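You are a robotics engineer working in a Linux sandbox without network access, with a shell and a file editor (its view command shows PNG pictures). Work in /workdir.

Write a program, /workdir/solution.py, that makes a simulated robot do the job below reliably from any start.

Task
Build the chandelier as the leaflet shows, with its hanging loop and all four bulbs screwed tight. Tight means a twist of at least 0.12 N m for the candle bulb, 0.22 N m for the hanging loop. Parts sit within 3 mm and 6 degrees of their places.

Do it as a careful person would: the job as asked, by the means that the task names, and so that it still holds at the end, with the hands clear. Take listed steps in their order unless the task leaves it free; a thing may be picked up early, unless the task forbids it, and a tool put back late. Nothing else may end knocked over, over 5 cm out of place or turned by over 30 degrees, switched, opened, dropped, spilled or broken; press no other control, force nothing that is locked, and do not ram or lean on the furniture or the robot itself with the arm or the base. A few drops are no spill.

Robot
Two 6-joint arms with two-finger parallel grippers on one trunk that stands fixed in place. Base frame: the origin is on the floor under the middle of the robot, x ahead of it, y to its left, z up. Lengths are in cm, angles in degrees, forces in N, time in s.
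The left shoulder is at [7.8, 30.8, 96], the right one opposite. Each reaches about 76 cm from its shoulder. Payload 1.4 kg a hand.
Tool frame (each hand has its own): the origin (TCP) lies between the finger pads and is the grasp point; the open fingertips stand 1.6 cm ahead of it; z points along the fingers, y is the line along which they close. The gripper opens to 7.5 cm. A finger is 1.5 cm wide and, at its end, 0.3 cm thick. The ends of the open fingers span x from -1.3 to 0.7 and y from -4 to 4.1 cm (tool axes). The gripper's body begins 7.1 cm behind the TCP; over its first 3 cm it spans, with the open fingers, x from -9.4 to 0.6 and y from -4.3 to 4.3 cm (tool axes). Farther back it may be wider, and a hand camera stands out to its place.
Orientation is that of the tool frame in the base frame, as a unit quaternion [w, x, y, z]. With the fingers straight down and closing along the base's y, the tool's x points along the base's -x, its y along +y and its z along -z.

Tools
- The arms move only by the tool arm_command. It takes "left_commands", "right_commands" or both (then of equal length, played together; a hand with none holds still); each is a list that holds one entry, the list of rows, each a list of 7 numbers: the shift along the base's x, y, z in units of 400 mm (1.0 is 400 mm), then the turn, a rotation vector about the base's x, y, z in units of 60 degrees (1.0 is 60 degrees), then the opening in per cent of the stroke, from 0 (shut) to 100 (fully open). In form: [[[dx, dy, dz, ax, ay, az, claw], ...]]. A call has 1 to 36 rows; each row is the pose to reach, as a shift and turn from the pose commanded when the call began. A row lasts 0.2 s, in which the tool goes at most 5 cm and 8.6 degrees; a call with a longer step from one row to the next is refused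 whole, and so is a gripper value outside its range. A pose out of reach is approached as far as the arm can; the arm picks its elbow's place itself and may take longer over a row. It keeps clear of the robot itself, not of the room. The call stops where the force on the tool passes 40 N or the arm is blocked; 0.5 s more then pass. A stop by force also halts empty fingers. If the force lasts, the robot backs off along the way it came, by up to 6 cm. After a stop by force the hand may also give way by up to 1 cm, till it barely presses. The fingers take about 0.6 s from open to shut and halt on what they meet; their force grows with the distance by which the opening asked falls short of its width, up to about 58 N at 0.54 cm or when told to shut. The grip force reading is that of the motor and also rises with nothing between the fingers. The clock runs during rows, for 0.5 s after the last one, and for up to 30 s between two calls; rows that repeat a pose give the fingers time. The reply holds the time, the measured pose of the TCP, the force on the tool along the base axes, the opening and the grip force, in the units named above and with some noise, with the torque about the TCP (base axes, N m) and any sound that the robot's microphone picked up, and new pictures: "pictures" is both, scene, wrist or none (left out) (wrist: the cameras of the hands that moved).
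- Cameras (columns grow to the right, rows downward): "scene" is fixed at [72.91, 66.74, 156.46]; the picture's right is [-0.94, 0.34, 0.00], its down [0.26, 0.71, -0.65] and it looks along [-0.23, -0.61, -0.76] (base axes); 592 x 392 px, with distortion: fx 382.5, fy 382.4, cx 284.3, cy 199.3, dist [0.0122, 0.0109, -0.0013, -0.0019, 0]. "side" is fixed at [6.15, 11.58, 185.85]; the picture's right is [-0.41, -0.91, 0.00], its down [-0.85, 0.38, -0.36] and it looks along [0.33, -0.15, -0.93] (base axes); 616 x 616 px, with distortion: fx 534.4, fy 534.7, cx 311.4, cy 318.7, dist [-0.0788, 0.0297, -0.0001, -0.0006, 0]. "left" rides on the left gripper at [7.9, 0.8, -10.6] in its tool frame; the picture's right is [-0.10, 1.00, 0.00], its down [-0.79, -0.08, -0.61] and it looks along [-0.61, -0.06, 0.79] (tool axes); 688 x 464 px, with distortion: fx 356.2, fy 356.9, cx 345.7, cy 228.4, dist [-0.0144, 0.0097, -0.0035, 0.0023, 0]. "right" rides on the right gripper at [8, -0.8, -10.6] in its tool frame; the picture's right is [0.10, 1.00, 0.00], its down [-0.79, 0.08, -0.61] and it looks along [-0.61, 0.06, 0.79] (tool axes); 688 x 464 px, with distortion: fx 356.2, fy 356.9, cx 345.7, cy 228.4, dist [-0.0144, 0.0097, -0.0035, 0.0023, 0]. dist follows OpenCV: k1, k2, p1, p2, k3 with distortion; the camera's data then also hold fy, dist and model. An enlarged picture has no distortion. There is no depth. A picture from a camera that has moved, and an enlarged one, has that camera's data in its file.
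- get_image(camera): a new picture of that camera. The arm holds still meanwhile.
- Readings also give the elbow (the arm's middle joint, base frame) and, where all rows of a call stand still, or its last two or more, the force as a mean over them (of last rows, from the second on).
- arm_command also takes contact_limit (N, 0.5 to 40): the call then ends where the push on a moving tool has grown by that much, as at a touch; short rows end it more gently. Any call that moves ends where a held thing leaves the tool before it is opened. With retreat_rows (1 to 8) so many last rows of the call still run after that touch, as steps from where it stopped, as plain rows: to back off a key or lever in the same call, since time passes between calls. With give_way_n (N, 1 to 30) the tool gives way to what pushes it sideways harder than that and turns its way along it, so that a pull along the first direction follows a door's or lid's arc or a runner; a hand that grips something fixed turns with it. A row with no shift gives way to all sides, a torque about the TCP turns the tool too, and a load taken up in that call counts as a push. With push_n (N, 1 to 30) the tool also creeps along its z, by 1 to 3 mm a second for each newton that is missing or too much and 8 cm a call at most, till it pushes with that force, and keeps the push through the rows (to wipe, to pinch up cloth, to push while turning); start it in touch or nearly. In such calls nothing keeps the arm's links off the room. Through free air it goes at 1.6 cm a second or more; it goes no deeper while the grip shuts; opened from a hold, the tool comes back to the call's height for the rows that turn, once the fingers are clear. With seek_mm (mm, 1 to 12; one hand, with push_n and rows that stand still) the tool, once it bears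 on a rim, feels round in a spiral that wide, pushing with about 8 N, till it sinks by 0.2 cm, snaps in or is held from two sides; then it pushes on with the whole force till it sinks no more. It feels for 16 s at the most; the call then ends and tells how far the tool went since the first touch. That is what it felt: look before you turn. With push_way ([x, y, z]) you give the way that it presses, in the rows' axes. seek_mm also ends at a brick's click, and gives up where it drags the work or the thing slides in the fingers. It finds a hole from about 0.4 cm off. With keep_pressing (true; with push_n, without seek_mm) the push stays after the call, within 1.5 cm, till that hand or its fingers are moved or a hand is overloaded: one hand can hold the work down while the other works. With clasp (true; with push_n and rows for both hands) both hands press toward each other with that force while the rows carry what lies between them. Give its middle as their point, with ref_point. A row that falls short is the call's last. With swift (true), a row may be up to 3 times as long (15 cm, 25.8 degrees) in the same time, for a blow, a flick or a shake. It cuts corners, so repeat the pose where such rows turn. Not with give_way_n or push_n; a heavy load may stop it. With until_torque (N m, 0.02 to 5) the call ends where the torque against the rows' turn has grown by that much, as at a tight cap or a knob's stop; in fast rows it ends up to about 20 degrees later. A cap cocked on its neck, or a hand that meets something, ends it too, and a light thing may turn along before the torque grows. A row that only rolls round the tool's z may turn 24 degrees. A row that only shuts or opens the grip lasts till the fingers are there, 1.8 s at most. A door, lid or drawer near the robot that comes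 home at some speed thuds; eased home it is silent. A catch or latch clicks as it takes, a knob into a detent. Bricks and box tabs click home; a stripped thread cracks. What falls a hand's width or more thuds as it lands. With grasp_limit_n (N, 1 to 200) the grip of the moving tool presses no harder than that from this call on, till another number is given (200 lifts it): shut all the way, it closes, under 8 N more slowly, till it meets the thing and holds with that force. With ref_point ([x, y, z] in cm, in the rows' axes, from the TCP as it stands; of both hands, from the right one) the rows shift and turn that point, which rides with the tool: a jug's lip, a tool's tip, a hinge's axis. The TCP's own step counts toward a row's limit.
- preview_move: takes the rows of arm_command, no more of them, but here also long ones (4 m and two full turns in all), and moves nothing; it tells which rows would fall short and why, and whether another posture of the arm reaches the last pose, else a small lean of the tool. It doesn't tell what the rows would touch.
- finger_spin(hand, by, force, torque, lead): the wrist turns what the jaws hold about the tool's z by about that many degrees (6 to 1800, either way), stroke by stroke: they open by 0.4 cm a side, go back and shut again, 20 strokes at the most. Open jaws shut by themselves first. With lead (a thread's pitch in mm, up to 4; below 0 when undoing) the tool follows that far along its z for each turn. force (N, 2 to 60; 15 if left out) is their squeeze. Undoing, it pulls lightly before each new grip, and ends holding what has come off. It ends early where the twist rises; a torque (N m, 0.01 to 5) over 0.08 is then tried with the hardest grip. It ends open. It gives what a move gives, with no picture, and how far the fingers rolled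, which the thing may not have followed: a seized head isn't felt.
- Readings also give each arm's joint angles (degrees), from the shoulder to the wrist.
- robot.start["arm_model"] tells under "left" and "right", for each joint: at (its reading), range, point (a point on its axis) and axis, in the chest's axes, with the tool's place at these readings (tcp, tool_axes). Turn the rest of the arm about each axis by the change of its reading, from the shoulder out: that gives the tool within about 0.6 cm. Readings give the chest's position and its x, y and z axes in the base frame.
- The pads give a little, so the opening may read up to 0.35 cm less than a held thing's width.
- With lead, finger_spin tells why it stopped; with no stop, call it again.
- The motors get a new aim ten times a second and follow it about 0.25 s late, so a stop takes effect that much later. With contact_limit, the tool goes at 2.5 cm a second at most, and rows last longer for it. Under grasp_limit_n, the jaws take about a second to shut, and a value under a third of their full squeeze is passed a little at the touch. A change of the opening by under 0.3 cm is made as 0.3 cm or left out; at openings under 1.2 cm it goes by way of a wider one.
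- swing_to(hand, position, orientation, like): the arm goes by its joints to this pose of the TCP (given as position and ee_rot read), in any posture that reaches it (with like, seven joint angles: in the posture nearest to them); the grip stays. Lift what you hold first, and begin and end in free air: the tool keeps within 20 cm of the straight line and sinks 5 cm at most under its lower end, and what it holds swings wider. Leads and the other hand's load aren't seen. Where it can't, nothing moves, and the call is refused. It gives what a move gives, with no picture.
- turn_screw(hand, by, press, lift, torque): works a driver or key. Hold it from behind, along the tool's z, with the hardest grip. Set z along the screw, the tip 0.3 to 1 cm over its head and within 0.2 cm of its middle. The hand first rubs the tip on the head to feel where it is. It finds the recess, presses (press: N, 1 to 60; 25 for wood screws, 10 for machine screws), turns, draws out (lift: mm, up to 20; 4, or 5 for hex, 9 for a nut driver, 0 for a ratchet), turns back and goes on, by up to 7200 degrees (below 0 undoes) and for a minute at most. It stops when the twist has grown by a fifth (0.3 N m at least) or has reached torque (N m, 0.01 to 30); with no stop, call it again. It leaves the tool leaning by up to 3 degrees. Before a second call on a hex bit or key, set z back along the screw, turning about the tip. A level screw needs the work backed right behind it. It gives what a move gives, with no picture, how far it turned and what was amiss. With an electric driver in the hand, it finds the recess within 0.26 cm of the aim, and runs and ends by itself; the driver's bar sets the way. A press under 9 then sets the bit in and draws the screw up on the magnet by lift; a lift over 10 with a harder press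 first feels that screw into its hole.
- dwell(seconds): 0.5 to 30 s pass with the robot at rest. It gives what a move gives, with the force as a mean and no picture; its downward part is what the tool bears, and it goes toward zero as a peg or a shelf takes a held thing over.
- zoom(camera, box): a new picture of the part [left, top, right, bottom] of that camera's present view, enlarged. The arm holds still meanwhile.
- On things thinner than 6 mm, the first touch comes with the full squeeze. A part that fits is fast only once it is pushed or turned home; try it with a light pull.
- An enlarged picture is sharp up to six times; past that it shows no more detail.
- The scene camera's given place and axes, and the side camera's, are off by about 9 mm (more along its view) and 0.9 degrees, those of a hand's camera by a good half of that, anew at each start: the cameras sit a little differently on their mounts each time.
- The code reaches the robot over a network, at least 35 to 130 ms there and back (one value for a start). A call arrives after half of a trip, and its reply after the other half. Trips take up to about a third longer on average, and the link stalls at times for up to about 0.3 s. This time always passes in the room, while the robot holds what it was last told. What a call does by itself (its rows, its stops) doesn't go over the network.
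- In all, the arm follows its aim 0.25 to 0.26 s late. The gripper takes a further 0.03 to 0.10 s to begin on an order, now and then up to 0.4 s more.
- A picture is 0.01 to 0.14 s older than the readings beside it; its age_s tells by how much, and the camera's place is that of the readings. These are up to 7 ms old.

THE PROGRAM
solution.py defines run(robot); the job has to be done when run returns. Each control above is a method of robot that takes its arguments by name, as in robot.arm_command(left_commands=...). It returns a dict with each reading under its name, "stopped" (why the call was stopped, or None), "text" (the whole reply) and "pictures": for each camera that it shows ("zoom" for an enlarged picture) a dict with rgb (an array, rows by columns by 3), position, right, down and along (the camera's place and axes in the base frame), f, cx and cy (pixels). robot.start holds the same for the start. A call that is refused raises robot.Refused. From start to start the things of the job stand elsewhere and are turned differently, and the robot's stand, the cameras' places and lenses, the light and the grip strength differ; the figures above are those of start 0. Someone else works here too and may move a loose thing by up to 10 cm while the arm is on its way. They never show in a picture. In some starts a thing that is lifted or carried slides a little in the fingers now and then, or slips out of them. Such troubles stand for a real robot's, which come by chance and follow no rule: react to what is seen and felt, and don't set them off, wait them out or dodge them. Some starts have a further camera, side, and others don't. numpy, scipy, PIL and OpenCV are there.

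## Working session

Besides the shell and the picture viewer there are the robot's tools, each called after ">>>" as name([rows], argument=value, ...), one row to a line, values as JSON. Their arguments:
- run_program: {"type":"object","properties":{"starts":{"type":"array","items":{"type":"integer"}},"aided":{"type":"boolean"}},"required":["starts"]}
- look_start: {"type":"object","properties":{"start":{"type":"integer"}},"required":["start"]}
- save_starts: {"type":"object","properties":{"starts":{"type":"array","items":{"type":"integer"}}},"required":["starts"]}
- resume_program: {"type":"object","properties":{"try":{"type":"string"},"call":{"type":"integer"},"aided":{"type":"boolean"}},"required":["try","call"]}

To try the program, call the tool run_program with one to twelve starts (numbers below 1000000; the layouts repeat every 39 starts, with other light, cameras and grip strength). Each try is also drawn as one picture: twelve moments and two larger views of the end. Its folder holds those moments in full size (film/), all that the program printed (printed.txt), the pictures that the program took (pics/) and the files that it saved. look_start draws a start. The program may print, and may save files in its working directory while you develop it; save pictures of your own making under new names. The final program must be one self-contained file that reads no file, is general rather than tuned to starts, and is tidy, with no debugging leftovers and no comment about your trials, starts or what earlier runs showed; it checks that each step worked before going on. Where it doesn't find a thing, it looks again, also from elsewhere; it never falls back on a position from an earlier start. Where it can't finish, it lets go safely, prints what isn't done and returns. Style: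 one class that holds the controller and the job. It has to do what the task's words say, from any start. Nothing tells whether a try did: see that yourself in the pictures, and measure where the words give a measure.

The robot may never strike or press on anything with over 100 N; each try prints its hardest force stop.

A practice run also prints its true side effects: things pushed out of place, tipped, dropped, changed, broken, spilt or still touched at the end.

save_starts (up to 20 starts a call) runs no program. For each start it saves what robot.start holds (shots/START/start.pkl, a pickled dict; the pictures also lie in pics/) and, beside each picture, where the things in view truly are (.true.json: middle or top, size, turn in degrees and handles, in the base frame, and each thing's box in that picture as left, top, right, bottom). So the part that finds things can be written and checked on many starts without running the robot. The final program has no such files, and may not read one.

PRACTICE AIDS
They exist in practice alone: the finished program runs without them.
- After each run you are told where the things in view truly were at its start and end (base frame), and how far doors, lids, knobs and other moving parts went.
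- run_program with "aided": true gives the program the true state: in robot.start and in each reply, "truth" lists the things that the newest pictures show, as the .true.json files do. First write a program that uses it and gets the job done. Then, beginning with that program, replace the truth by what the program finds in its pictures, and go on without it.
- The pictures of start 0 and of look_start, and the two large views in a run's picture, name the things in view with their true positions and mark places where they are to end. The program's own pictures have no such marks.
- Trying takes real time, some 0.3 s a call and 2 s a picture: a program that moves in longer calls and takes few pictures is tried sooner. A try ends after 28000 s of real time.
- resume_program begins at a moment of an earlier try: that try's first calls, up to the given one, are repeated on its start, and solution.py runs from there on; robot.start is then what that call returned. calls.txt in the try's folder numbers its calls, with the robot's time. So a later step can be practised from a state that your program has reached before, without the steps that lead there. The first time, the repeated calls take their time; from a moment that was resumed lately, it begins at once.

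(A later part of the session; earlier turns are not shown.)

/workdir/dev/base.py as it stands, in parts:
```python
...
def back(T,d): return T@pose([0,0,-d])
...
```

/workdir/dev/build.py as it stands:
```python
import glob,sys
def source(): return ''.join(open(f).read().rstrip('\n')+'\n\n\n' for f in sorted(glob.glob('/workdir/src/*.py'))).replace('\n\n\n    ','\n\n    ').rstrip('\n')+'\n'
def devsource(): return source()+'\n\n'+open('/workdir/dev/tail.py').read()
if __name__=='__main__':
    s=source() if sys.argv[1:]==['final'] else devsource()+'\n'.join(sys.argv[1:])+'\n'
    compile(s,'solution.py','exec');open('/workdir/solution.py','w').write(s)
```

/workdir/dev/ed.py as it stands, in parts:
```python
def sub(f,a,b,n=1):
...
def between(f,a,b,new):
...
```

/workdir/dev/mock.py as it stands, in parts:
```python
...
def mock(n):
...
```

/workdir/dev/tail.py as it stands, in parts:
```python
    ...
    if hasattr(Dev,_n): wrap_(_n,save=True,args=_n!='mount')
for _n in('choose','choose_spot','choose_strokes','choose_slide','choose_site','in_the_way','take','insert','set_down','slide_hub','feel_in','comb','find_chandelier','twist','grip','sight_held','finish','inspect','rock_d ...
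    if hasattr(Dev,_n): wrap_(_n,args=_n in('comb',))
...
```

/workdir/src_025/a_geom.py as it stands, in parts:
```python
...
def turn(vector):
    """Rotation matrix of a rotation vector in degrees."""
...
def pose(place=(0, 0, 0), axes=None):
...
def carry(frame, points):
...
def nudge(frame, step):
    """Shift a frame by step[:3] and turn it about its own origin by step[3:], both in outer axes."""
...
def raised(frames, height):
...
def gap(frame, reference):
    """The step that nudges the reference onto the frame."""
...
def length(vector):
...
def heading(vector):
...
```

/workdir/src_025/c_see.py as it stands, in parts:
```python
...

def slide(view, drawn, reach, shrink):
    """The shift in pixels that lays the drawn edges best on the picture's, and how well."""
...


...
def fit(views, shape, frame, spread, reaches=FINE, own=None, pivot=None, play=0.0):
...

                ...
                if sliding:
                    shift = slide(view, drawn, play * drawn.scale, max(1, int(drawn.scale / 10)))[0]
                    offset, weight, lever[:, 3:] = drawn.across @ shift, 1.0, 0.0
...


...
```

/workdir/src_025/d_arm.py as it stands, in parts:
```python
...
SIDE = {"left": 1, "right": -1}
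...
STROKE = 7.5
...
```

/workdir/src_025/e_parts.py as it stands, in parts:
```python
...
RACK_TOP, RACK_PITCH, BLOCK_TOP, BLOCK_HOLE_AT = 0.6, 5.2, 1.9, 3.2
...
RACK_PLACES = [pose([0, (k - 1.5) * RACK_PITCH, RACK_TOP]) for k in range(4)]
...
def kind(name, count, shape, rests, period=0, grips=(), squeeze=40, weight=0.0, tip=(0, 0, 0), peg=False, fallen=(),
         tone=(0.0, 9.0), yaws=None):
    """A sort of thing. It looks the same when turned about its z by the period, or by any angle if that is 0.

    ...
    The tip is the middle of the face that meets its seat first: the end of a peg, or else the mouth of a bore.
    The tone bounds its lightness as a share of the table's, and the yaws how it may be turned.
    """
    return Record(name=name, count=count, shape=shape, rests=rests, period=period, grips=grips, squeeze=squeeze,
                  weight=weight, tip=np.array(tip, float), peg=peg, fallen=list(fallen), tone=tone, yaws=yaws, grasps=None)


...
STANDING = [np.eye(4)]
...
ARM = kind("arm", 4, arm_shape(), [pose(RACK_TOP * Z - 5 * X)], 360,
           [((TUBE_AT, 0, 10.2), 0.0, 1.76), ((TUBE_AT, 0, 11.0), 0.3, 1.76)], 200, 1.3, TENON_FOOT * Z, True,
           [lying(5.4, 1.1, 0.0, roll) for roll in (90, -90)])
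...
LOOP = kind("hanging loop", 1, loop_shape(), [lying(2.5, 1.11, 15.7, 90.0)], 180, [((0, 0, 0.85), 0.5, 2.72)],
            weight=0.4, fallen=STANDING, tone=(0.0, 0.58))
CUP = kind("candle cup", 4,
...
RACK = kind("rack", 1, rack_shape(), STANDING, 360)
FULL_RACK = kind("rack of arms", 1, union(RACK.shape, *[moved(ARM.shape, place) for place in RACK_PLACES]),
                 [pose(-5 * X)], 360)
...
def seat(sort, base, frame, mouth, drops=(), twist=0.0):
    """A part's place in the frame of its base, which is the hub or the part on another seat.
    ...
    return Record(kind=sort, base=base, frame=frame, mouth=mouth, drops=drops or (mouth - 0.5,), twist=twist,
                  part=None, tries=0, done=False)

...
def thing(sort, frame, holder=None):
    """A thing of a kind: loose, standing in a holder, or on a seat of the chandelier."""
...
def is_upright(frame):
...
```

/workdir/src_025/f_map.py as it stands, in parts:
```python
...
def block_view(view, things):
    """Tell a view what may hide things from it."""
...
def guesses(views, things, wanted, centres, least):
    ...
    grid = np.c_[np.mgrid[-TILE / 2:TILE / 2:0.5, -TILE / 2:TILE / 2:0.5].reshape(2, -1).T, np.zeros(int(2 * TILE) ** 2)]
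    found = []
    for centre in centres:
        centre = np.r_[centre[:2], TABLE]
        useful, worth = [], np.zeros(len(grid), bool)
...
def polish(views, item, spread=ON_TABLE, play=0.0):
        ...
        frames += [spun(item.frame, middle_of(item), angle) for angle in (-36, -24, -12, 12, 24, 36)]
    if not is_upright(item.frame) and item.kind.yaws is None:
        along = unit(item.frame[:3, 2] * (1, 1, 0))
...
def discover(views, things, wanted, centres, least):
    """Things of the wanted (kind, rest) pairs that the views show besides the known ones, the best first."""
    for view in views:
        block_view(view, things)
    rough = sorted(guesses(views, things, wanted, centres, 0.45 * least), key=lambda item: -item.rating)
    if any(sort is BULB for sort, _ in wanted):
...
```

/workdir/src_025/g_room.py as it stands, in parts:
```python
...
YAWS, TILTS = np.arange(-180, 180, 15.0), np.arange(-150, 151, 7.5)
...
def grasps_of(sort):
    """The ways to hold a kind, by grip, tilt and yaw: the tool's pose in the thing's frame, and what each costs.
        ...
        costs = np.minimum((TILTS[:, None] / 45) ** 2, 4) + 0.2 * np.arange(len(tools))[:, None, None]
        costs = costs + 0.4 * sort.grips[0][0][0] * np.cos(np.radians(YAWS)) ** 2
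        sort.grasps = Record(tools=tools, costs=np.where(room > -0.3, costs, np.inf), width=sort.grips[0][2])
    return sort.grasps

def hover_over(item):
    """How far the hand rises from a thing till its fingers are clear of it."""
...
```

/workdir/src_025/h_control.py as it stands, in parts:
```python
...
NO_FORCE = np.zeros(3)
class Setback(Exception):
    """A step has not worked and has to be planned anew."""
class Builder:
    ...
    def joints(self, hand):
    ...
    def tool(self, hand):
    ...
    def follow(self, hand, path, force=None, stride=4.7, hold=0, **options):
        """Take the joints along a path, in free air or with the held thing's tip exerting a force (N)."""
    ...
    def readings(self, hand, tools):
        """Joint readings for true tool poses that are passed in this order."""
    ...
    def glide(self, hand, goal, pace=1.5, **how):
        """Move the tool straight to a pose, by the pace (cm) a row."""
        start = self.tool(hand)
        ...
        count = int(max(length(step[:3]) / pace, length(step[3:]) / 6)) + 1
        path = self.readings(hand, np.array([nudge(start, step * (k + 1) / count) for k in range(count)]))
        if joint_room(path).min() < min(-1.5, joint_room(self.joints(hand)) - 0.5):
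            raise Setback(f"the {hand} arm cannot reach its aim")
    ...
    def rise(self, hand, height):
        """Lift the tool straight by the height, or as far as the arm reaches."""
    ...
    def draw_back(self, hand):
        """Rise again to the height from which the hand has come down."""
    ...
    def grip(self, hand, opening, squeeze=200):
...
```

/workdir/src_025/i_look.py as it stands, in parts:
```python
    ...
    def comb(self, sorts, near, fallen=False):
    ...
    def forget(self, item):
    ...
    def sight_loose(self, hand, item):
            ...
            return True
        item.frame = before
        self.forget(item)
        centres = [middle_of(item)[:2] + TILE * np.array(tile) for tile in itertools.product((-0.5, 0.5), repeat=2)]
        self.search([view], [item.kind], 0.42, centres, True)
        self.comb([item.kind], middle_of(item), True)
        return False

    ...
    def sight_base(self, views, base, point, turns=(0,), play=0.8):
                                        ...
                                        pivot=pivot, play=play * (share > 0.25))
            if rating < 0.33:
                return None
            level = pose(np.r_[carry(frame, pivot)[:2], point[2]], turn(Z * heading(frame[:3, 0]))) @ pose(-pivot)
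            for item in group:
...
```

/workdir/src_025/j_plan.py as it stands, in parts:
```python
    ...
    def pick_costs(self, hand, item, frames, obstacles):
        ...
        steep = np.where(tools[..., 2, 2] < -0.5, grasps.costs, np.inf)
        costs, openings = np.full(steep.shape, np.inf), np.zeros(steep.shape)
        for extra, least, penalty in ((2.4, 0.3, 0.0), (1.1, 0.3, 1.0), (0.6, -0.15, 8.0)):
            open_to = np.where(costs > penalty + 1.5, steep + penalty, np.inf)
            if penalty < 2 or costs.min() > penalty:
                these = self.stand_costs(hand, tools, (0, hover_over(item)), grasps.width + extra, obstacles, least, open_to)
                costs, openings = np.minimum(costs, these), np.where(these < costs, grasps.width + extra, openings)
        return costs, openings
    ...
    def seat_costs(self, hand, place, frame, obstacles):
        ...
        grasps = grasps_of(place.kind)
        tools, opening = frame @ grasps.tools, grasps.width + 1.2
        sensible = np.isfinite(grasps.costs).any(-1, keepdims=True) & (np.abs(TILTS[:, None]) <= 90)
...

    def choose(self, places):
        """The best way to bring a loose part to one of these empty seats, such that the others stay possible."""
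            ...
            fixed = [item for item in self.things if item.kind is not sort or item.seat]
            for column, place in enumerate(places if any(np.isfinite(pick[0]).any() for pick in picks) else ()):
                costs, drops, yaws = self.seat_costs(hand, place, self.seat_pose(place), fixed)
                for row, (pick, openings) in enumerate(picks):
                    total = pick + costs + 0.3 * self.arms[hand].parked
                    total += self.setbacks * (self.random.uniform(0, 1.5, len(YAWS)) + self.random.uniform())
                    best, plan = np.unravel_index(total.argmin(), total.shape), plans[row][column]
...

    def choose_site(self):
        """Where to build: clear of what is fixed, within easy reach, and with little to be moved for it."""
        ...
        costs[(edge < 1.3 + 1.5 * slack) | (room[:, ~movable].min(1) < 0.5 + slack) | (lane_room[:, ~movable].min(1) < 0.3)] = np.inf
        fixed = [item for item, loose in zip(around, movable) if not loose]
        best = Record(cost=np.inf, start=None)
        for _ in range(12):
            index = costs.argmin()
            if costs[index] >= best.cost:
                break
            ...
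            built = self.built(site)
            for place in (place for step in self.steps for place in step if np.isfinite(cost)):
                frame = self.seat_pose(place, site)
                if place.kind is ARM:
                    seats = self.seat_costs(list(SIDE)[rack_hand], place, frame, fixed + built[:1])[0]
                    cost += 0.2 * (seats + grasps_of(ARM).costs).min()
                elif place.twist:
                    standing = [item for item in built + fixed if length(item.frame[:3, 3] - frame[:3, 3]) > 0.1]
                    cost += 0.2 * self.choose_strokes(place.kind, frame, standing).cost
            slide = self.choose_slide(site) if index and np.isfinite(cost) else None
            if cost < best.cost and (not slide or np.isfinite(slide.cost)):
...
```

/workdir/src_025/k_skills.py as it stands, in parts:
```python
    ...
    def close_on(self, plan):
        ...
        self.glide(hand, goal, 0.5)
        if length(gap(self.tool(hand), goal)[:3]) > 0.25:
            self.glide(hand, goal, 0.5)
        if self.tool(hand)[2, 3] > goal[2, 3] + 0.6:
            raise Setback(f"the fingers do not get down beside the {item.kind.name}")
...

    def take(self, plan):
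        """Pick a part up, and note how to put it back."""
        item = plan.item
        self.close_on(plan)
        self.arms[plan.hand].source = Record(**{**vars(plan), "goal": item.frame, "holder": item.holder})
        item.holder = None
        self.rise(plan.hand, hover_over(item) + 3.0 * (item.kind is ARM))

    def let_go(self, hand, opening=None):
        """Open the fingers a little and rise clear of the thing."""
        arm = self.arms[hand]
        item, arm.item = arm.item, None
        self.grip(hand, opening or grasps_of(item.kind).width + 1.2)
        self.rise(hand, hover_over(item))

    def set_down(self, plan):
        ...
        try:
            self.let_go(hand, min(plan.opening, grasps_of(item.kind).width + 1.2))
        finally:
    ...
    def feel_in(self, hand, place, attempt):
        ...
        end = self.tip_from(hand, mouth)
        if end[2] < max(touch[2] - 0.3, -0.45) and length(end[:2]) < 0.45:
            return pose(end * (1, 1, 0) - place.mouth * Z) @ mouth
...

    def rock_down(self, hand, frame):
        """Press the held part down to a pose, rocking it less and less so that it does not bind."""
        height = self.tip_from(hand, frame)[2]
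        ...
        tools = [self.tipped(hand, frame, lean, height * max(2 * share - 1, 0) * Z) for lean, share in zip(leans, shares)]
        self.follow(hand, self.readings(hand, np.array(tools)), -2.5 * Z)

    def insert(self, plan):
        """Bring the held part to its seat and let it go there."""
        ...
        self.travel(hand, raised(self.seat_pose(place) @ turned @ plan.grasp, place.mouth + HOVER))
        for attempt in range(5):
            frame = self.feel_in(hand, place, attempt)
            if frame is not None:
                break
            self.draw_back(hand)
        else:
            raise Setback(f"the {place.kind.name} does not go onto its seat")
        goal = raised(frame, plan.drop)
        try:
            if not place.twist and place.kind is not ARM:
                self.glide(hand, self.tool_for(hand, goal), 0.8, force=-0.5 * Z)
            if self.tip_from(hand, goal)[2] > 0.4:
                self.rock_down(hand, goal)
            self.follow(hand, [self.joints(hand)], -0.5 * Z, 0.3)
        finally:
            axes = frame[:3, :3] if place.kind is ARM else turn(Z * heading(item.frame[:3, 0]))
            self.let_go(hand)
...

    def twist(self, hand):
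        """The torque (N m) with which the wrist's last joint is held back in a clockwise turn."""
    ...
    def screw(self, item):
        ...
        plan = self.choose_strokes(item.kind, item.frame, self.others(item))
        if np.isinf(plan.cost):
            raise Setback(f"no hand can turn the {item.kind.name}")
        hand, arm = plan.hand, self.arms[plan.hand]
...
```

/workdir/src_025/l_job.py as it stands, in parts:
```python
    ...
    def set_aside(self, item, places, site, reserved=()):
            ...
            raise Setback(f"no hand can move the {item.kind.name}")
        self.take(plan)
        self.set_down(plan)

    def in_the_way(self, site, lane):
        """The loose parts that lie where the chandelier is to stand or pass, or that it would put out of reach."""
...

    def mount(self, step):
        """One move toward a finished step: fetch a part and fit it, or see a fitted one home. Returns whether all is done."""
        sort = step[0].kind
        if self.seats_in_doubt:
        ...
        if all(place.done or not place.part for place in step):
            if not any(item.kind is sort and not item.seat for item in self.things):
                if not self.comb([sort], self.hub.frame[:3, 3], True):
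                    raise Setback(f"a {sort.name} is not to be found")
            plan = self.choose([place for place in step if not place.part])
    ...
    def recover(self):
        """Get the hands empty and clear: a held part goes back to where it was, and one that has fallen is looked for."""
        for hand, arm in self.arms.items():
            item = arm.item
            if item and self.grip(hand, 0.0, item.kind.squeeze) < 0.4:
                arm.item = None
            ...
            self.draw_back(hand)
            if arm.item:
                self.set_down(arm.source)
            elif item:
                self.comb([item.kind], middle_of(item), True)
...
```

```bash
cd /workdir/dev; cat > /tmp/e1.py <<'E'
from ed import *
# 1 loop
sub('e_parts.py','''tone=(0.0, 9.0), yaws=None):''','''tone=(0.0, 9.0), yaws=None, wide=0.0):''')
sub('e_parts.py','''    The tone bounds its lightness as a share of the table's, and the yaws how it may be turned.
''','''    The tone bounds its lightness as a share of the table's, and the yaws how it may be turned.
    It is given as wide if it is wider above its grip.
''')
sub('e_parts.py','''fallen=list(fallen), tone=tone, yaws=yaws, grasps=None)''','''fallen=list(fallen), tone=tone, yaws=yaws,
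                  wide=wide, grasps=None)''')
sub('e_parts.py','''fallen=STANDING, tone=(0.0, 0.58))''','''fallen=STANDING, tone=(0.0, 0.58), wide=4.1)''')
sub('g_room.py','''def hover_over(item):''','''def girth(sort, frame):
    """The width past which the fingers come down to their grip on a thing at this pose."""
    return max(sort.grips[0][2], sort.wide * is_upright(frame))


def hover_over(item):''')
sub('j_plan.py','''        costs, openings = np.full(steep.shape, np.inf), np.zeros(steep.shape)
''','''        costs, openings, width = np.full(steep.shape, np.inf), np.zeros(steep.shape), girth(item.kind, item.frame)
''')
sub('j_plan.py','''(0, hover_over(item)), grasps.width + extra, obstacles''','''(0, hover_over(item)), width + extra, obstacles''')
sub('j_plan.py','''np.where(these < costs, grasps.width + extra, openings)''','''np.where(these < costs, width + extra, openings)''')
sub('j_plan.py','''frame @ grasps.tools, grasps.width + 1.2''','''frame @ grasps.tools, girth(place.kind, frame) + 1.2''')
sub('k_skills.py','''    def let_go(self, hand, opening=None):''','''    def let_go(self, hand, widest=STROKE):''')
sub('k_skills.py','''opening or grasps_of(item.kind).width + 1.2)''','''min(widest, girth(item.kind, item.frame) + 1.2))''')
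sub('k_skills.py','''self.let_go(hand, min(plan.opening, grasps_of(item.kind).width + 1.2))''','''self.let_go(hand, plan.opening)''')
# 2 arms
sub('g_room.py','''        costs = costs + 0.4 * sort.grips[0][0][0] * np.cos(np.radians(YAWS)) ** 2
''','''        askew = np.cos(np.radians(YAWS)) ** 2 * (sort.grips[0][0][0] > 0)
        costs = costs + 4 * askew + 12 * (askew > 0.3)
''')
sub('j_plan.py','''        fixed = [item for item, loose in zip(around, movable) if not loose]
        best =''','''        fixed = [item for item, loose in zip(around, movable) if not loose]
        hand = list(SIDE)[rack_hand]
        picks = [self.pick_costs(hand, item, item.frame, [other for other in fixed if other is not item])[0]
                 for item in fixed if item.kind is ARM]
        best =''')
sub('j_plan.py','''        for _ in range(12):
            index = costs.argmin()''','''        for _ in range(24):
            index = costs.argmin()''')
sub('j_plan.py','''            for place in (place for step in self.steps for place in step if np.isfinite(cost)):
                frame = self.seat_pose(place, site)
                if place.kind is ARM:
                    seats = self.seat_costs(list(SIDE)[rack_hand], place, frame, fixed + built[:1])[0]
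                    cost += 0.2 * (seats + grasps_of(ARM).costs).min()
                elif place.twist:
''','''            seats = [self.seat_costs(hand, place, self.seat_pose(place, site), fixed + built[:1])[0] for place in arms]
            ways = np.array([[min((pick + seat).min(), 40) for seat in seats] for pick in picks])
            cost += 0.4 * np.maximum(ways[linear_sum_assignment(ways)] - 4, 0).sum()
            for place in (place for step in self.steps for place in step if cost < best.cost):
                frame = self.seat_pose(place, site)
                if place.twist:
''')
sub('j_plan.py','''if index and np.isfinite(cost) else None''','''if index and cost < best.cost else None''')
# 3 feel_in
sub('k_skills.py','''if end[2] < max(touch[2] - 0.3, -0.45) and length(end[:2]) < 0.45:''','''if end[2] < -0.45 and length(end[:2]) < 0.45:''')
between('k_skills.py','''        for attempt in range(5):
            frame = self.feel_in''','''    def twist(self''','''        for attempt in range(5):
            frame = self.feel_in(hand, place, attempt)
            if frame is not None and self.lower(hand, place, raised(frame, plan.drop)):
                break
            self.draw_back(hand)
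        else:
            raise Setback(f"the {place.kind.name} does not go onto its seat")
        axes = frame[:3, :3] if place.kind is ARM else turn(Z * heading(item.frame[:3, 0]))
        self.follow(hand, [self.joints(hand)], -0.5 * Z, 0.3)
        try:
            self.let_go(hand)
        finally:
            item.frame = pose(self.seat_pose(place)[:3, 3] + plan.drop * bool(place.twist) * Z, axes)
            item.seat, place.part = place, item

''')
sub('k_skills.py','''    def insert(self, plan):''','''    def lower(self, hand, place, goal):
        """Take a part that has entered its seat on down to a pose. Returns whether it may be let go there."""
        if not place.twist and place.kind is not ARM:
            self.glide(hand, self.tool_for(hand, goal), 0.8, force=-0.5 * Z)
        for _ in range(2):
            if self.tip_from(hand, goal)[2] > 0.4:
                self.rock_down(hand, goal)
        miss = self.tip_from(hand, goal)
        return miss[2] < 0.6 and length(miss[:2]) < 0.6 if place.kind is ARM else miss[2] < 0.6 + place.mouth / 2

    def insert(self, plan):''')
# 4 rack
sub('f_map.py','''    if not is_upright(item.frame) and item.kind.yaws is None:''','''    if item.kind is FULL_RACK:
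        frames += [item.frame @ pose(Y * shift) for shift in (-RACK_PITCH, RACK_PITCH)]
    if not is_upright(item.frame) and item.kind.yaws is None:''')
sub('f_map.py','''    found = []
    for item in rough:
''','''    if any(sort is ARM for sort, _ in wanted):
        rough += [thing(ARM, rack.frame @ place, rack) for rack in things if rack.kind is RACK for place in RACK_PLACES]
    found = []
    for item in rough:
''')
# 5 slide
sub('c_see.py','''play * drawn.scale, max(1, int(drawn.scale / 10)))[0]''','''play * drawn.scale, 1 + int(drawn.scale * max(0.07, play / 40)))[0]''')
# 6 sight_base
between('i_look.py','''            if rating < 0.33:
                return None
            level''','''        for view in views:
            block_view(view, self.things)
        return fit''','''            if rating < (0.33 if share > 0.5 or len(turns) > 1 else 0.14):
                return None
            level = pose(np.r_[carry(frame, pivot)[:2], point[2]], turn(Z * heading(frame[:3, 0]))) @ pose(-pivot)
            for item in group if rating > 0.33 else ():
                item.frame = level @ back @ item.frame
''')
# 7 glide
sub('h_control.py','''        path = self.readings(hand, np.array([nudge(start, step * (k + 1) / count) for k in range(count)]))
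''','''        shares = np.r_[1:count, count - np.array([0.45, 0.12, 0])] / count
        path = self.readings(hand, np.array([nudge(start, step * share) for share in shares]))
''')
sub('h_control.py','''by the pace (cm) a row."""''','''by the pace (cm) a row, and ease it in there."""''')
sub('k_skills.py','''        if length(gap(self.tool(hand), goal)[:3]) > 0.25:
            self.glide(hand, goal, 0.5)
''','''        miss = gap(self.tool(hand), goal)
        if length(miss[:2]) > 0.25 or miss[2] > 0.25:
            self.glide(hand, goal, 0.5)
''')
sub('l_job.py','''f"a {sort.name} is not to be found"''','''f"the next {sort.name} is not to be found"''')
sub('/workdir/dev/tail.py',"'inspect','rock_down')","'inspect','rock_down','lower')")
E
python - < /tmp/e1.py; sed -i 's/^def slide(view, drawn, reach, shrink):/def slide(view, drawn, reach, shrink):/' ../src/c_see.py; (python mock.py 1 3 9 13 > /tmp/m1.txt 2>&1 &  python mock.py 2 7 8 17 > /tmp/m2.txt 2>&1; wait); cat /tmp/m1.txt /tmp/m2.txt; for n in 1 2 3 7 8 9 13 17; do grep -h -e 'choose_site' -e 'choose {.*item=arm' /tmp/mock$n.txt | sed -E 's/ +/ /g; s/item=.*hand=//; s/grasp=<\[[^]]*\]//; s/opening.*//' | cut -c1-170; echo; done
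```

```text
The chandelier is built.
1 calls 551 t 1408 pics 141 cpu 66 seated 20
Setback: the candle bulb is not tight on its seat.
The chandelier is built.
3 calls 577 t 1438 pics 145 cpu 109 seated 20
The chandelier is built.
9 calls 568 t 1457 pics 144 cpu 85 seated 20
The chandelier is built.
13 calls 550 t 1426 pics 144 cpu 128 seated 20
Traceback (most recent call last):
  File "<string>", line 2145, in build
  File "<string>", line 2123, in persist
  File "<string>", line 2250, in _rec
RuntimeError: dev abort
The chandelier is built.
2 calls 570 t 1456 pics 150 cpu 212 seated 20
Setback: the candle bulb is not tight on its seat.
Setback: the next candle bulb is not to be found.
Setback: the next candle bulb is not to be found.
Setback: the next candle bulb is not to be found.
Setback: the next candle bulb is not to be found.
7 calls 638 t 1709 pics 217 cpu 128 seated 19
The chandelier is built.
8 calls 528 t 1345 pics 138 cpu 75 seated 20
The chandelier is built.
17 calls 539 t 1361 pics 141 cpu 30 seated 20
 0 0.0 -> choose_site {cost=28.52 frame=<[32.24 -6. 74. ] tilt 0 yaw 45> start=<[53.65 -9.38 74. ] tilt 0 yaw 79> stays=False} cpu 6.2
 42 95.8 -> choose_site {cost=21.55 frame=<[32.23 -6. 74. ] tilt 0 yaw 45> start=<[32.23 -6. 74. ] tilt 0 yaw 45> stays=True} cpu 4.4
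 42 95.8 -> choose {cost=0.59 left  tilt 15 yaw 90> 
 57 129.4 -> choose {cost=0.53 left  tilt 0 yaw 90> 
 71 158.2 -> choose {cost=2.69 left  tilt 45 yaw 120> 
 85 189.4 -> choose {cost=19.25 right  tilt 23 yaw 30> 

 0 0.0 -> choose_site {cost=18.40 frame=<[32.85 0. 74. ] tilt 0 yaw 45> start=<[53.55 5.75 74. ] tilt 0 yaw 87> stays=False} cpu 9.5
 64 151.0 -> choose_site {cost=10.47 frame=<[32.85 0. 74. ] tilt 0 yaw 45> start=<[32.85 0. 74. ] tilt 0 yaw 45> stays=True} cpu 6.6
 64 151.0 -> choose {cost=0.28 left  tilt 15 yaw 90> 
 78 180.6 -> choose {cost=0.79 left  tilt 8 yaw 90> 
 92 210.2 -> choose {cost=1.74 left  tilt 30 yaw 120> 
 106 241.4 -> choose {cost=16.82 left  tilt 8 yaw -30> 

 0 0.0 -> choose_site {cost=14.91 frame=<[37.46 6. 74. ] tilt 0 yaw 0> start=<[42.62 13.02 74. ] tilt 0 yaw 2> stays=False} cpu 10.5
 42 94.6 -> choose_site {cost=9.52 frame=<[37.45 6. 74. ] tilt 0 yaw 0> start=<[37.45 6. 74. ] tilt 0 yaw 0> stays=True} cpu 8.4
 42 94.6 -> choose {cost=0.26 left  tilt 15 yaw 90> 
 56 124.2 -> choose {cost=0.53 left  tilt 23 yaw 90> 
 70 156.0 -> choose {cost=1.39 left  tilt 0 yaw 105> 
 84 189.8 -> choose {cost=1.81 left  tilt 23 yaw 60> 

 0 0.0 -> choose_site {cost=14.65 frame=<[33.75 1.5 74. ] tilt 0 yaw 0> start=<[27.83 -6.15 74. ] tilt 0 yaw 81> stays=False} cpu 14.1
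 44 99.0 -> choose_site {cost=10.58 frame=<[33.74 1.5 74. ] tilt 0 yaw 90> start=<[33.74 1.5 74. ] tilt 0 yaw 90> stays=True} cpu 12.7
 44 99.0 -> choose {cost=0.81 left  tilt 23 yaw 90> 
 59 134.0 -> choose {cost=1.08 left  tilt 8 yaw 90> 
 73 163.6 -> choose {cost=2.84 left  tilt 15 yaw 60> 
 87 194.6 -> choose {cost=4.71 left  tilt 8 yaw 105> 

 0 0.0 -> choose_site {cost=30.07 frame=<[37.63 -4.5 74. ] tilt 0 yaw 45> start=<[37.66 -3.91 74. ] tilt 0 yaw 6> stays=False} cpu 2.7
 11 23.0 -> choose_site {cost=27.46 frame=<[37.73 -4.63 74. ] tilt 0 yaw 45> start=<[37.73 -4.63 74. ] tilt 0 yaw 45> stays=True} cpu 2.1
 11 23.0 -> choose {cost=0.62 left  tilt 15 yaw 90> 
 26 58.2 -> choose {cost=0.19 left  tilt 0 yaw 90> 
 40 87.8 -> choose {cost=4.23 left  tilt 60 yaw 120> 
 54 119.8 -> choose {cost=20.31 right  tilt 30 yaw 30> 

 0 0.0 -> choose_site {cost=16.09 frame=<[33.01 9. 74. ] tilt 0 yaw 45> start=<[54.35 13.98 74. ] tilt 0 yaw 82> stays=False} cpu 9.1
 55 131.0 -> choose_site {cost=9.99 frame=<[33.01 9. 74. ] tilt 0 yaw 45> start=<[33.01 9. 74. ] tilt 0 yaw 45> stays=True} cpu 4.4
 55 131.0 -> choose {cost=0.15 left  tilt 0 yaw 90> 
 69 161.2 -> choose {cost=0.27 left  tilt 15 yaw 90> 
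 83 190.4 -> choose {cost=0.31 left  tilt 0 yaw 90> 
 97 221.4 -> choose {cost=15.48 left  tilt 8 yaw -150> 

 0 0.0 -> choose_site {cost=28.29 frame=<[30.99 -6. 74. ] tilt 0 yaw 45> start=<[48.07 -3.79 74. ] tilt 0 yaw 74> stays=False} cpu 9.9
 43 99.4 -> choose_site {cost=21.55 frame=<[30.99 -6. 74. ] tilt 0 yaw 45> start=<[30.99 -6. 74. ] tilt 0 yaw 45> stays=True} cpu 6.3
 43 99.4 -> choose {cost=0.73 left  tilt 8 yaw 90> 
 58 133.4 -> choose {cost=0.55 left  tilt 8 yaw 90> 
 72 162.4 -> choose {cost=2.97 left  tilt 38 yaw 120> 
 86 193.8 -> choose {cost=20.49 right  tilt 30 yaw 30> 

 0 0.0 -> choose_site {cost=20.38 frame=<[38.08 3. 74. ] tilt 0 yaw 45> start=<[33.54 7.66 74. ] tilt 0 yaw 65> stays=False} cpu 2.6
 42 89.8 -> choose_site {cost=14.16 frame=<[38.07 3. 74. ] tilt 0 yaw 45> start=<[38.07 3. 74. ] tilt 0 yaw 45> stays=True} cpu 1.7
 42 89.8 -> choose {cost=0.29 left  tilt 15 yaw 90> 
 56 119.6 -> choose {cost=0.11 left  tilt 8 yaw 90> 
 70 148.8 -> choose {cost=2.43 left  tilt 38 yaw 120> 
 84 180.2 -> choose {cost=16.59 left  tilt 0 yaw -15> 
```

```bash
cd /workdir/dev; cat > /tmp/s1.py <<'E'
from mock import *
import re
src=devsource()
i=src.index('    def choose_site(self):');j=src.index('        best = Record(cost=np.inf, start=None)')
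body=src[i:j].replace('def choose_site','def cs').replace('0:90:15','0:90:7.5')+'''        for Y_ in np.arange(0,90,7.5):
            c=np.where(np.r_[False,yaw==Y_],costs,np.inf);out=[]
            for k in range(3):
                index=c.argmin()
                if np.isinf(c[index]): break
                site=sites[index];base=c[index];c[np.linalg.norm(way-way[index],axis=1)<3.1]=np.inf;built=self.built(site)
                seats = [self.seat_costs(hand, place, self.seat_pose(place, site), fixed + built[:1])[0] for place in arms]
                ways = np.array([[min((pick + seat).min(), 40) for seat in seats] for pick in picks])
                out.append(f'{site[0,3]:.0f},{site[1,3]:.0f} b{base:.0f} w{ways[linear_sum_assignment(ways)].max():.0f}')
            print(Y_,' | '.join(out))
'''
exec('class M2(Mock):\n'+body)
for n in sys.argv[1:]:
    b=mock(n);print('map',n,'rack',[t.frame[:2,3].round(0) for t in b.things if t.kind is RACK],'near',round(b.table.near));M2.cs(b)
E
cp /tmp/s1.py s1.py; (python s1.py 1 8 > /tmp/m1.txt 2>&1 & python s1.py 13 17 > /tmp/m2.txt 2>&1; wait); cat /tmp/m1.txt /tmp/m2.txt
```

```text
map 1 rack [array([36., 11.])] near 20
0.0 37,-9 b22 w23 | 40,-10 b29 w40 | 43,-9 b37 w40
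7.5 37,-9 b22 w23 | 40,-10 b30 w40 | 43,-9 b36 w40
15.0 35,-9 b20 w40 | 38,-10 b27 w40 | 41,-9 b32 w40
22.5 35,-8 b18 w40 | 35,-12 b23 w40 | 38,-9 b24 w40
30.0 35,-8 b18 w40 | 35,-12 b22 w40 | 38,-9 b24 w40
37.5 34,-6 b14 w40 | 34,-10 b18 w40 | 37,-8 b20 w40
45.0 32,-6 b12 w40 | 32,-10 b14 w40 | 35,-8 b16 w40
52.5 34,-6 b12 w27 | 35,-9 b16 w40 | 38,-6 b18 w40
60.0 35,-8 b15 w25 | 35,-12 b21 w40 | 38,-9 b23 w40
67.5 35,-8 b15 w23 | 37,-10 b22 w40 | 40,-8 b25 w40
75.0 35,-9 b17 w23 | 38,-10 b25 w40 | 41,-9 b30 w40
82.5 37,-9 b20 w23 | 40,-10 b29 w40 | 43,-9 b36 w40
map 8 rack [array([41., 11.])] near 26
0.0 42,-9 b32 w40 | 45,-10 b48 w40 | 48,-9 b60 w40
7.5 42,-9 b32 w40 | 45,-10 b48 w40 | 45,-15 b57 w40
15.0 41,-9 b28 w40 | 44,-10 b42 w40 | 44,-15 b50 w40
22.5 41,-8 b27 w40 | 42,-10 b35 w40 | 42,-15 b44 w40
30.0 41,-8 b28 w40 | 41,-12 b32 w40 | 44,-9 b39 w25
37.5 39,-6 b21 w40 | 39,-10 b26 w40 | 39,-15 b33 w40
45.0 38,-4 b13 w40 | 38,-9 b21 w40 | 41,-6 b24 w40
52.5 39,-6 b19 w40 | 39,-10 b26 w40 | 42,-8 b31 w40
60.0 41,-8 b26 w40 | 41,-12 b33 w40 | 44,-9 b39 w40
67.5 41,-8 b25 w40 | 42,-10 b37 w40 | 45,-8 b42 w40
75.0 41,-9 b28 w40 | 44,-10 b41 w40 | 47,-9 b51 w40
82.5 42,-9 b33 w40 | 45,-10 b47 w40 | 48,-9 b60 w40
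map 13 rack [array([31., 11.])] near 16
0.0 32,-9 b17 w20 | 35,-10 b21 w22 | 38,-9 b25 w27
7.5 32,-9 b17 w23 | 35,-10 b21 w40 | 38,-9 b27 w22
15.0 31,-9 b16 w27 | 34,-10 b19 w40 | 37,-9 b24 w40
22.5 31,-8 b16 w27 | 32,-10 b17 w40 | 35,-8 b19 w27
30.0 31,-8 b15 w40 | 32,-10 b16 w40 | 31,-14 b18 w40
37.5 31,-6 b13 w40 | 32,-9 b15 w40 | 35,-6 b15 w40
45.0 31,-6 b11 w40 | 34,-8 b13 w40 | 31,-10 b15 w40
52.5 31,-6 b10 w40 | 34,-8 b12 w40 | 29,-9 b14 w40
60.0 31,-8 b11 w40 | 34,-9 b14 w27 | 37,-8 b18 w40
67.5 32,-8 b12 w28 | 31,-10 b16 w40 | 35,-9 b18 w27
75.0 31,-9 b16 w22 | 35,-9 b18 w25 | 40,-9 b26 w40
82.5 32,-9 b16 w22 | 35,-10 b21 w26 | 38,-9 b25 w40
map 17 rack [array([41., 21.])] near 26
0.0 43,2 b29 w19 | 46,0 b42 w21 | 47,-3 b49 w40
7.5 43,2 b27 w17 | 46,0 b40 w21 | 46,-4 b45 w40
15.0 41,2 b21 w16 | 43,-2 b30 w18 | 46,2 b35 w20
22.5 41,2 b20 w17 | 43,-2 b28 w17 | 46,2 b34 w18
30.0 41,2 b20 w17 | 41,-3 b23 w19 | 44,3 b28 w17
37.5 40,3 b15 w17 | 40,-2 b18 w20 | 43,2 b23 w18
45.0 38,3 b12 w18 | 38,-2 b15 w25 | 41,4 b18 w17
52.5 40,3 b16 w17 | 40,-2 b18 w21 | 43,2 b23 w17
60.0 41,2 b20 w17 | 41,-3 b25 w20 | 44,3 b30 w17
67.5 41,0 b22 w7 | 44,2 b31 w20 | 46,-2 b38 w40
75.0 41,0 b24 w20 | 44,2 b32 w22 | 46,-2 b39 w40
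82.5 43,2 b29 w21 | 46,0 b39 w22 | 49,-2 b53 w40
```

```bash
cd /workdir/dev; python st.py 025 arm | awk '{$1=$1};1' | cut -c1-230
```

```text
025_start0
97 arm l t8 y90: [-11,-12,18 -16,-27,11] [-11,25,23 11,-14,-70 OK] h0.00
127 arm l t15 y90: [-6,-7,-51 -5,0,-124 OK] h-0.09
147 arm l t45 y120: [4,20,-66 18,25,-99 OK**] h0.04
171 arm l t0 y-30: [-1,-4,-16 -6,-8,-111 OK**] h0.10
025_start1
96 arm l t15 y90: [17,5,8 -15,-5,-102 OK*] h-0.04
119 arm l t0 y90: [-20,3,34 -12,-9,-87 OK] h0.03
139 arm l t45 y120: [12,19,-43 24,30,-117 OK**] h0.12
163 arm r t23 y30: [-26,-5,14 -23,-18,-71 OK**] h0.10
025_start13
95 arm l t15 y90: [11,13,12 -7,-1,-95 OK] h-0.05
116 arm l t0 y90: [-19,-2,37 -3,-20,-25 OK] h0.05
136 arm l t38 y120:
150 arm l t38 y120: [27,-33,21 -6,-14,-116 OK**] h0.01
174 arm l t52 y-150: [-53,44,-56 -28,28,-108 OK**]
221 arm r t15 y90:
025_start2
110 arm l t15 y90: [29,32,21 15,6,-95 OK**] h-0.03
134 arm l t8 y90: [13,2,-20 23,14,-89 OK] h0.17
154 arm l t30 y120: [23,1,50 10,14,-134 OK] h0.11
176 arm l t15 y-30: [26,-5,17 -31,-44,-9**] [11,-9,57 -45,-10,5] [15,-8,53 -58,3,0] [16,-8,15 -98,11,-16*] [-46,-8,8 -20,-20,204**]
244 arm l t15 y-30: [15,-3,56 -31,-28,-11 OK]
025_start3
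81 arm l t0 y90: [0,-1,-37 -18,-4,-90 OK**] h0.08
105 arm l t15 y90: [-13,0,-56 -26,-4,-106 OK**] h-0.08
129 arm l t8 y75: [2,-39,26 -20,-1,-101 OK*] h0.16
153 arm l t0 y-15: [7,10,-7 -69,-17,-105*] [-10,25,-11 -37,-32,-30**] [9,9,16 -62,12,-101] [12,8,-10 -51,19,-111*] [-10,36,-28 -23,8,-84 OK] h0.14
025_start5
69 arm l t15 y90: [-9,-12,-62 -9,-6,-126 OK] h-0.10
90 arm l t8 y90: [15,-8,-51 5,-11,-97 OK] h0.05
110 arm l t52 y120: [13,9,11 -13,-19,-86 OK*] h-0.04
132 arm l t0 y-30: [-11,-12,-35 -20,-24,-99 OK] h-0.04
025_start8
54 arm l t15 y90: [-10,-8,-49 -20,-18,-121 OK] h-0.09
75 arm l t0 y90: [-3,-22,-42 12,-3,-94 OK] h0.04
95 arm l t38 y150: [36,-9,23 3,-2,-120 OK] h-0.01
115 arm r t30 y30: [-13,16,31 -18,-27,3] [11,-16,34 -47,-34,-2**] [26,4,-5 -65,-11,-13*] [-10,10,42 1,-46,7] [4,-40,-24 -17,-31,134***]
025_start9
109 arm l t15 y90: [-11,-7,-43 -21,-12,-123 OK] h-0.08
129 arm l t8 y90: [-33,-11,18 -12,-11,4**] [-4,30,14 0,2,-87 OK**] h-0.03
166 arm l t8 y90: [-19,-16,85 11,7,-126 OK] h0.06
186 arm l t0 y0: [-7,19,19 11,-13,-93 OK] h-0.04
{'arm': '31/47', 'cover': '7/10', 'column': '5/5', 'collar': '4/4', 'loop': '4/4'}
```

```bash
cd /workdir/dev; cat > /tmp/e1.py <<'E'
from ed import *
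sub('j_plan.py','for _ in range(24):\n            index','for _ in range(12):\n            index')
sub('j_plan.py','min((pick + seat).min(), 40)','min((pick + seat).min(), 14)')
between('j_plan.py','''    def choose(self, places):''','''            for column, place''','''    def choose(self, items, places):
        """The best way to bring one of these parts to one of these empty seats, such that the others stay possible."""
        sort = places[0].kind
        plans = [[Record(cost=np.inf, item=item, seat=place) for place in places] for item in items]
        for hand in SIDE:
            picks = [self.pick_costs(hand, item, item.frame, self.others(item)) for item in items]
            fixed = [item for item in self.things if item.kind is not sort or item.seat]
''')
sub('j_plan.py','''                    total = pick + costs + 0.3 * self.arms[hand].parked
''','''                    total = pick + costs + 0.3 * self.arms[hand].parked + (items[row].seat.effort if items[row].seat else 0)
''')
sub('e_parts.py','part=None, tries=0, done=False)','part=None, effort=0.0, tries=0, done=False)')
between('l_job.py','''            if not any(item.kind is sort and not item.seat''','''            if np.isinf(plan.cost):
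                self.set_aside''','''            if not self.loose(sort) and not self.comb([sort], self.hub.frame[:3, 3], True):
                raise Setback(f"the next {sort.name} is not to be found")
            empty, fitted = [place for place in step if not place.part], [place.part for place in step if place.part]
            plan = self.choose(self.loose(sort), empty)
            if sort is ARM and fitted and plan.cost > 10 + 3 * self.setbacks:
                plan = min(plan, self.choose(fitted, empty), key=lambda plan: plan.cost)
''')
sub('l_job.py','''            self.take(plan)
            self.insert(plan)
        self.finish''','''            self.take(plan)
            self.insert(plan)
            plan.seat.effort = plan.cost + 3
        self.finish''')
sub('l_job.py','''    def mount(self, step):
        """One move toward a finished step: fetch a part and fit it, or see a fitted one home. Returns whether all is done."""
''','''    def loose(self, sort):
        return [item for item in self.things if item.kind is sort and not item.seat]

    def mount(self, step):
        """One move toward a finished step: fetch a part and fit it, or see a fitted one home. Returns whether all is done.

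        An arm that no hand can turn far enough for its seat gets there by way of another seat."""
''')
sub('l_job.py','''            if arm.item:
                self.set_down(arm.source)
''','''            if arm.item:
                (self.insert if arm.source.seat else self.set_down)(arm.source)
''')
sub('l_job.py','''        for hand, arm in self.arms.items():
            item = arm.item
''','''        for hand, arm in self.arms.items():
            item = arm.item
''')
between('k_skills.py','''    def take(self, plan):''','''    def let_go''','''    def take(self, plan):
        """Pick a part up, and note how to put it back."""
        hand, item, place = plan.hand, plan.item, plan.item.seat
        self.close_on(plan)
        self.arms[hand].source = Record(hand=hand, item=item, grasp=plan.grasp, opening=plan.opening, goal=item.frame,
                                        holder=item.holder, seat=place, yaw=0.0, drop=0.0)
        item.holder = item.seat = None
        height = item.frame[2, 3] + hover_over(item) + 3.0 * (item.kind is ARM)
        if place:
            place.part, place.done = None, False
            self.rock(hand, raised(item.frame, place.mouth + 0.4), NO_FORCE)
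        self.rise(hand, height - item.frame[2, 3])

''')
sub('k_skills.py','''    def rock_down(self, hand, frame):
        """Press the held part down to a pose, rocking it less and less so that it does not bind."""''','''    def rock(self, hand, frame, force=-2.5 * Z):
        """Take the held part up or down to a pose, rocking it less and less so that it does not bind."""''')
sub('k_skills.py','np.array(tools)), -2.5 * Z)','np.array(tools)), force)')
sub('k_skills.py','self.rock_down(','self.rock(',0)
sub('/workdir/dev/tail.py',"'rock_down'","'rock'")
sub('i_look.py','''        item.frame = before
        self.forget(item)
''','''        item.frame = before
        if item.seat:
            self.seats_in_doubt = True
            return False
        self.forget(item)
''')
E
python - < /tmp/e1.py; (python mock.py 1 3 13 > /tmp/m1.txt 2>&1 &  python mock.py 8 9 17 > /tmp/m2.txt 2>&1; wait); cat /tmp/m1.txt /tmp/m2.txt; for n in 1 3 8 9 13 17; do grep -h -e 'choose_site' -e 'choose {.*item=arm' /tmp/mock$n.txt | sed -E 's/ +/ /g; s/grasp=<\[[^]]*\]//; s/opening.*//; s/start=.*//' | cut -c1-170; echo; done
```

```text
The chandelier is built.
1 calls 568 t 1449 pics 147 cpu 55 seated 20
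The chandelier is built.
3 calls 547 t 1423 pics 144 cpu 88 seated 20
The chandelier is built.
13 calls 567 t 1468 pics 150 cpu 112 seated 20
The chandelier is built.
8 calls 545 t 1386 pics 144 cpu 89 seated 20
The chandelier is built.
9 calls 581 t 1488 pics 150 cpu 84 seated 20
The chandelier is built.
17 calls 554 t 1397 pics 147 cpu 44 seated 20
 0 0.0 -> choose_site {cost=18.12 frame=<[32.24 -6. 74. ] tilt 0 yaw 45> 
 42 95.8 -> choose_site {cost=11.15 frame=<[32.23 -6. 74. ] tilt 0 yaw 45> 
 42 95.8 -> choose {cost=0.59 item=arm@[38.14 16.02 80.7 ] seat=seat:arm0 hand=left  tilt 15 yaw 90> 
 57 129.4 -> choose {cost=0.53 item=arm@[27.74 16.04 80.7 ] seat=seat:arm90 hand=left  tilt 0 yaw 90> 
 71 158.2 -> choose {cost=2.69 item=arm@[43.34 16.01 80.7 ] seat=seat:arm-90 hand=left  tilt 45 yaw 120> 
 85 189.4 -> choose {cost=19.25 item=arm@[32.94 16.03 80.7 ] seat=seat:arm180 hand=right  tilt 23 yaw 30> 
 85 189.4 -> choose {cost=4.17 item=arm@[37.87 -0.37 80.1 ] seat=seat:arm180 hand=right  tilt 0 yaw -90> 
 101 237.0 -> choose {cost=0.48 item=arm@[32.94 16.03 80.7 ] seat=seat:arm0 hand=left  tilt 15 yaw 90> 

 0 0.0 -> choose_site {cost=13.46 frame=<[32.96 1.5 74. ] tilt 0 yaw 45> 
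 32 70.4 -> choose_site {cost=7.83 frame=<[32.95 1.51 74. ] tilt 0 yaw 45> 
 32 70.4 -> choose {cost=0.26 item=arm@[44.07 31.07 80.7 ] seat=seat:arm90 hand=left  tilt 0 yaw 90> 
 46 100.6 -> choose {cost=0.27 item=arm@[33.67 31.1 80.7 ] seat=seat:arm0 hand=left  tilt 15 yaw 90> 
 60 131.4 -> choose {cost=1.56 item=arm@[38.87 31.08 80.7 ] seat=seat:arm-90 hand=left  tilt 30 yaw 105> 
 74 163.0 -> choose {cost=16.81 item=arm@[28.47 31.12 80.7 ] seat=seat:arm180 hand=left  tilt 30 yaw 150> 
 74 163.0 -> choose {cost=5.25 item=arm@[38.59 -4.13 80.1 ] seat=seat:arm180 hand=right  tilt 8 yaw -90> 
 90 205.6 -> choose {cost=1.95 item=arm@[28.47 31.12 80.7 ] seat=seat:arm-90 hand=left  tilt 15 yaw 75> 

 0 0.0 -> choose_site {cost=19.67 frame=<[37.63 -4.5 74. ] tilt 0 yaw 45> 
 11 23.0 -> choose_site {cost=17.06 frame=<[37.73 -4.63 74. ] tilt 0 yaw 45> 
 11 23.0 -> choose {cost=0.62 item=arm@[43.53 16.29 80.7 ] seat=seat:arm0 hand=left  tilt 15 yaw 90> 
 26 58.2 -> choose {cost=0.19 item=arm@[38.33 16.29 80.7 ] seat=seat:arm90 hand=left  tilt 0 yaw 90> 
 40 87.8 -> choose {cost=4.23 item=arm@[48.73 16.3 80.7 ] seat=seat:arm-90 hand=left  tilt 60 yaw 120> 
 54 119.8 -> choose {cost=20.31 item=arm@[33.13 16.29 80.7 ] seat=seat:arm180 hand=right  tilt 30 yaw 30> 
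 54 119.8 -> choose {cost=3.85 item=arm@[32.12 1.03 80.1 ] seat=seat:arm180 hand=right  tilt 0 yaw 90> 
 70 164.4 -> choose {cost=0.44 item=arm@[33.13 16.29 80.7 ] seat=seat:arm90 hand=left  tilt 0 yaw 90> 

 0 0.0 -> choose_site {cost=15.29 frame=<[33.01 9. 74. ] tilt 0 yaw 45> 
 55 131.0 -> choose_site {cost=9.19 frame=<[33.01 9. 74. ] tilt 0 yaw 45> 
 55 131.0 -> choose {cost=0.15 item=arm@[44.15 30.57 80.7 ] seat=seat:arm90 hand=left  tilt 0 yaw 90> 
 69 161.2 -> choose {cost=0.27 item=arm@[33.75 30.65 80.7 ] seat=seat:arm0 hand=left  tilt 15 yaw 90> 
 83 190.4 -> choose {cost=0.31 item=arm@[38.95 30.61 80.7 ] seat=seat:arm-90 hand=left  tilt 0 yaw 90> 
 97 221.4 -> choose {cost=15.48 item=arm@[28.55 30.69 80.7 ] seat=seat:arm180 hand=left  tilt 8 yaw -150> 
 97 221.4 -> choose {cost=3.70 item=arm@[38.65 3.37 80.1 ] seat=seat:arm180 hand=left  tilt 8 yaw -90> 
 112 258.8 -> choose {cost=0.30 item=arm@[28.55 30.69 80.7 ] seat=seat:arm-90 hand=left  tilt 0 yaw 90> 

 0 0.0 -> choose_site {cost=17.89 frame=<[30.99 -6. 74. ] tilt 0 yaw 45> 
 43 99.4 -> choose_site {cost=11.15 frame=<[30.99 -6. 74. ] tilt 0 yaw 45> 
 43 99.4 -> choose {cost=0.73 item=arm@[28.69 16.08 80.7 ] seat=seat:arm0 hand=left  tilt 8 yaw 90> 
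 58 133.4 -> choose {cost=0.55 item=arm@[23.49 16.07 80.7 ] seat=seat:arm90 hand=left  tilt 8 yaw 90> 
 72 162.4 -> choose {cost=2.97 item=arm@[39.09 16.08 80.7 ] seat=seat:arm-90 hand=left  tilt 38 yaw 120> 
 86 193.8 -> choose {cost=20.49 item=arm@[33.89 16.08 80.7 ] seat=seat:arm180 hand=right  tilt 30 yaw 30> 
 86 193.8 -> choose {cost=4.47 item=arm@[36.62 -0.36 80.1 ] seat=seat:arm180 hand=right  tilt 0 yaw -90> 
 102 240.8 -> choose {cost=0.46 item=arm@[33.89 16.08 80.7 ] seat=seat:arm0 hand=left  tilt 15 yaw 90> 

 0 0.0 -> choose_site {cost=18.90 frame=<[38.08 3. 74. ] tilt 0 yaw 45> 
 42 89.8 -> choose_site {cost=12.69 frame=<[38.07 3. 74. ] tilt 0 yaw 45> 
 42 89.8 -> choose {cost=0.29 item=arm@[43.98 25.85 80.7 ] seat=seat:arm0 hand=left  tilt 15 yaw 90> 
 56 119.6 -> choose {cost=0.11 item=arm@[38.78 25.85 80.7 ] seat=seat:arm90 hand=left  tilt 8 yaw 90> 
 70 148.8 -> choose {cost=2.43 item=arm@[49.18 25.85 80.7 ] seat=seat:arm-90 hand=left  tilt 38 yaw 120> 
 84 180.2 -> choose {cost=16.59 item=arm@[33.58 25.85 80.7 ] seat=seat:arm180 hand=left  tilt 0 yaw -15> 
 84 180.2 -> choose {cost=3.52 item=arm@[32.44 8.64 80.1 ] seat=seat:arm180 hand=left  tilt 15 yaw -90> 
 99 215.6 -> choose {cost=0.09 item=arm@[33.58 25.85 80.7 ] seat=seat:arm90 hand=left  tilt 0 yaw 90> 
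```

```bash
cd /workdir; ls dev/resume.txt 2>/dev/null; python dev/build.py; rm -rf src_026; cp -r src src_026
```

```text
(no output)
```

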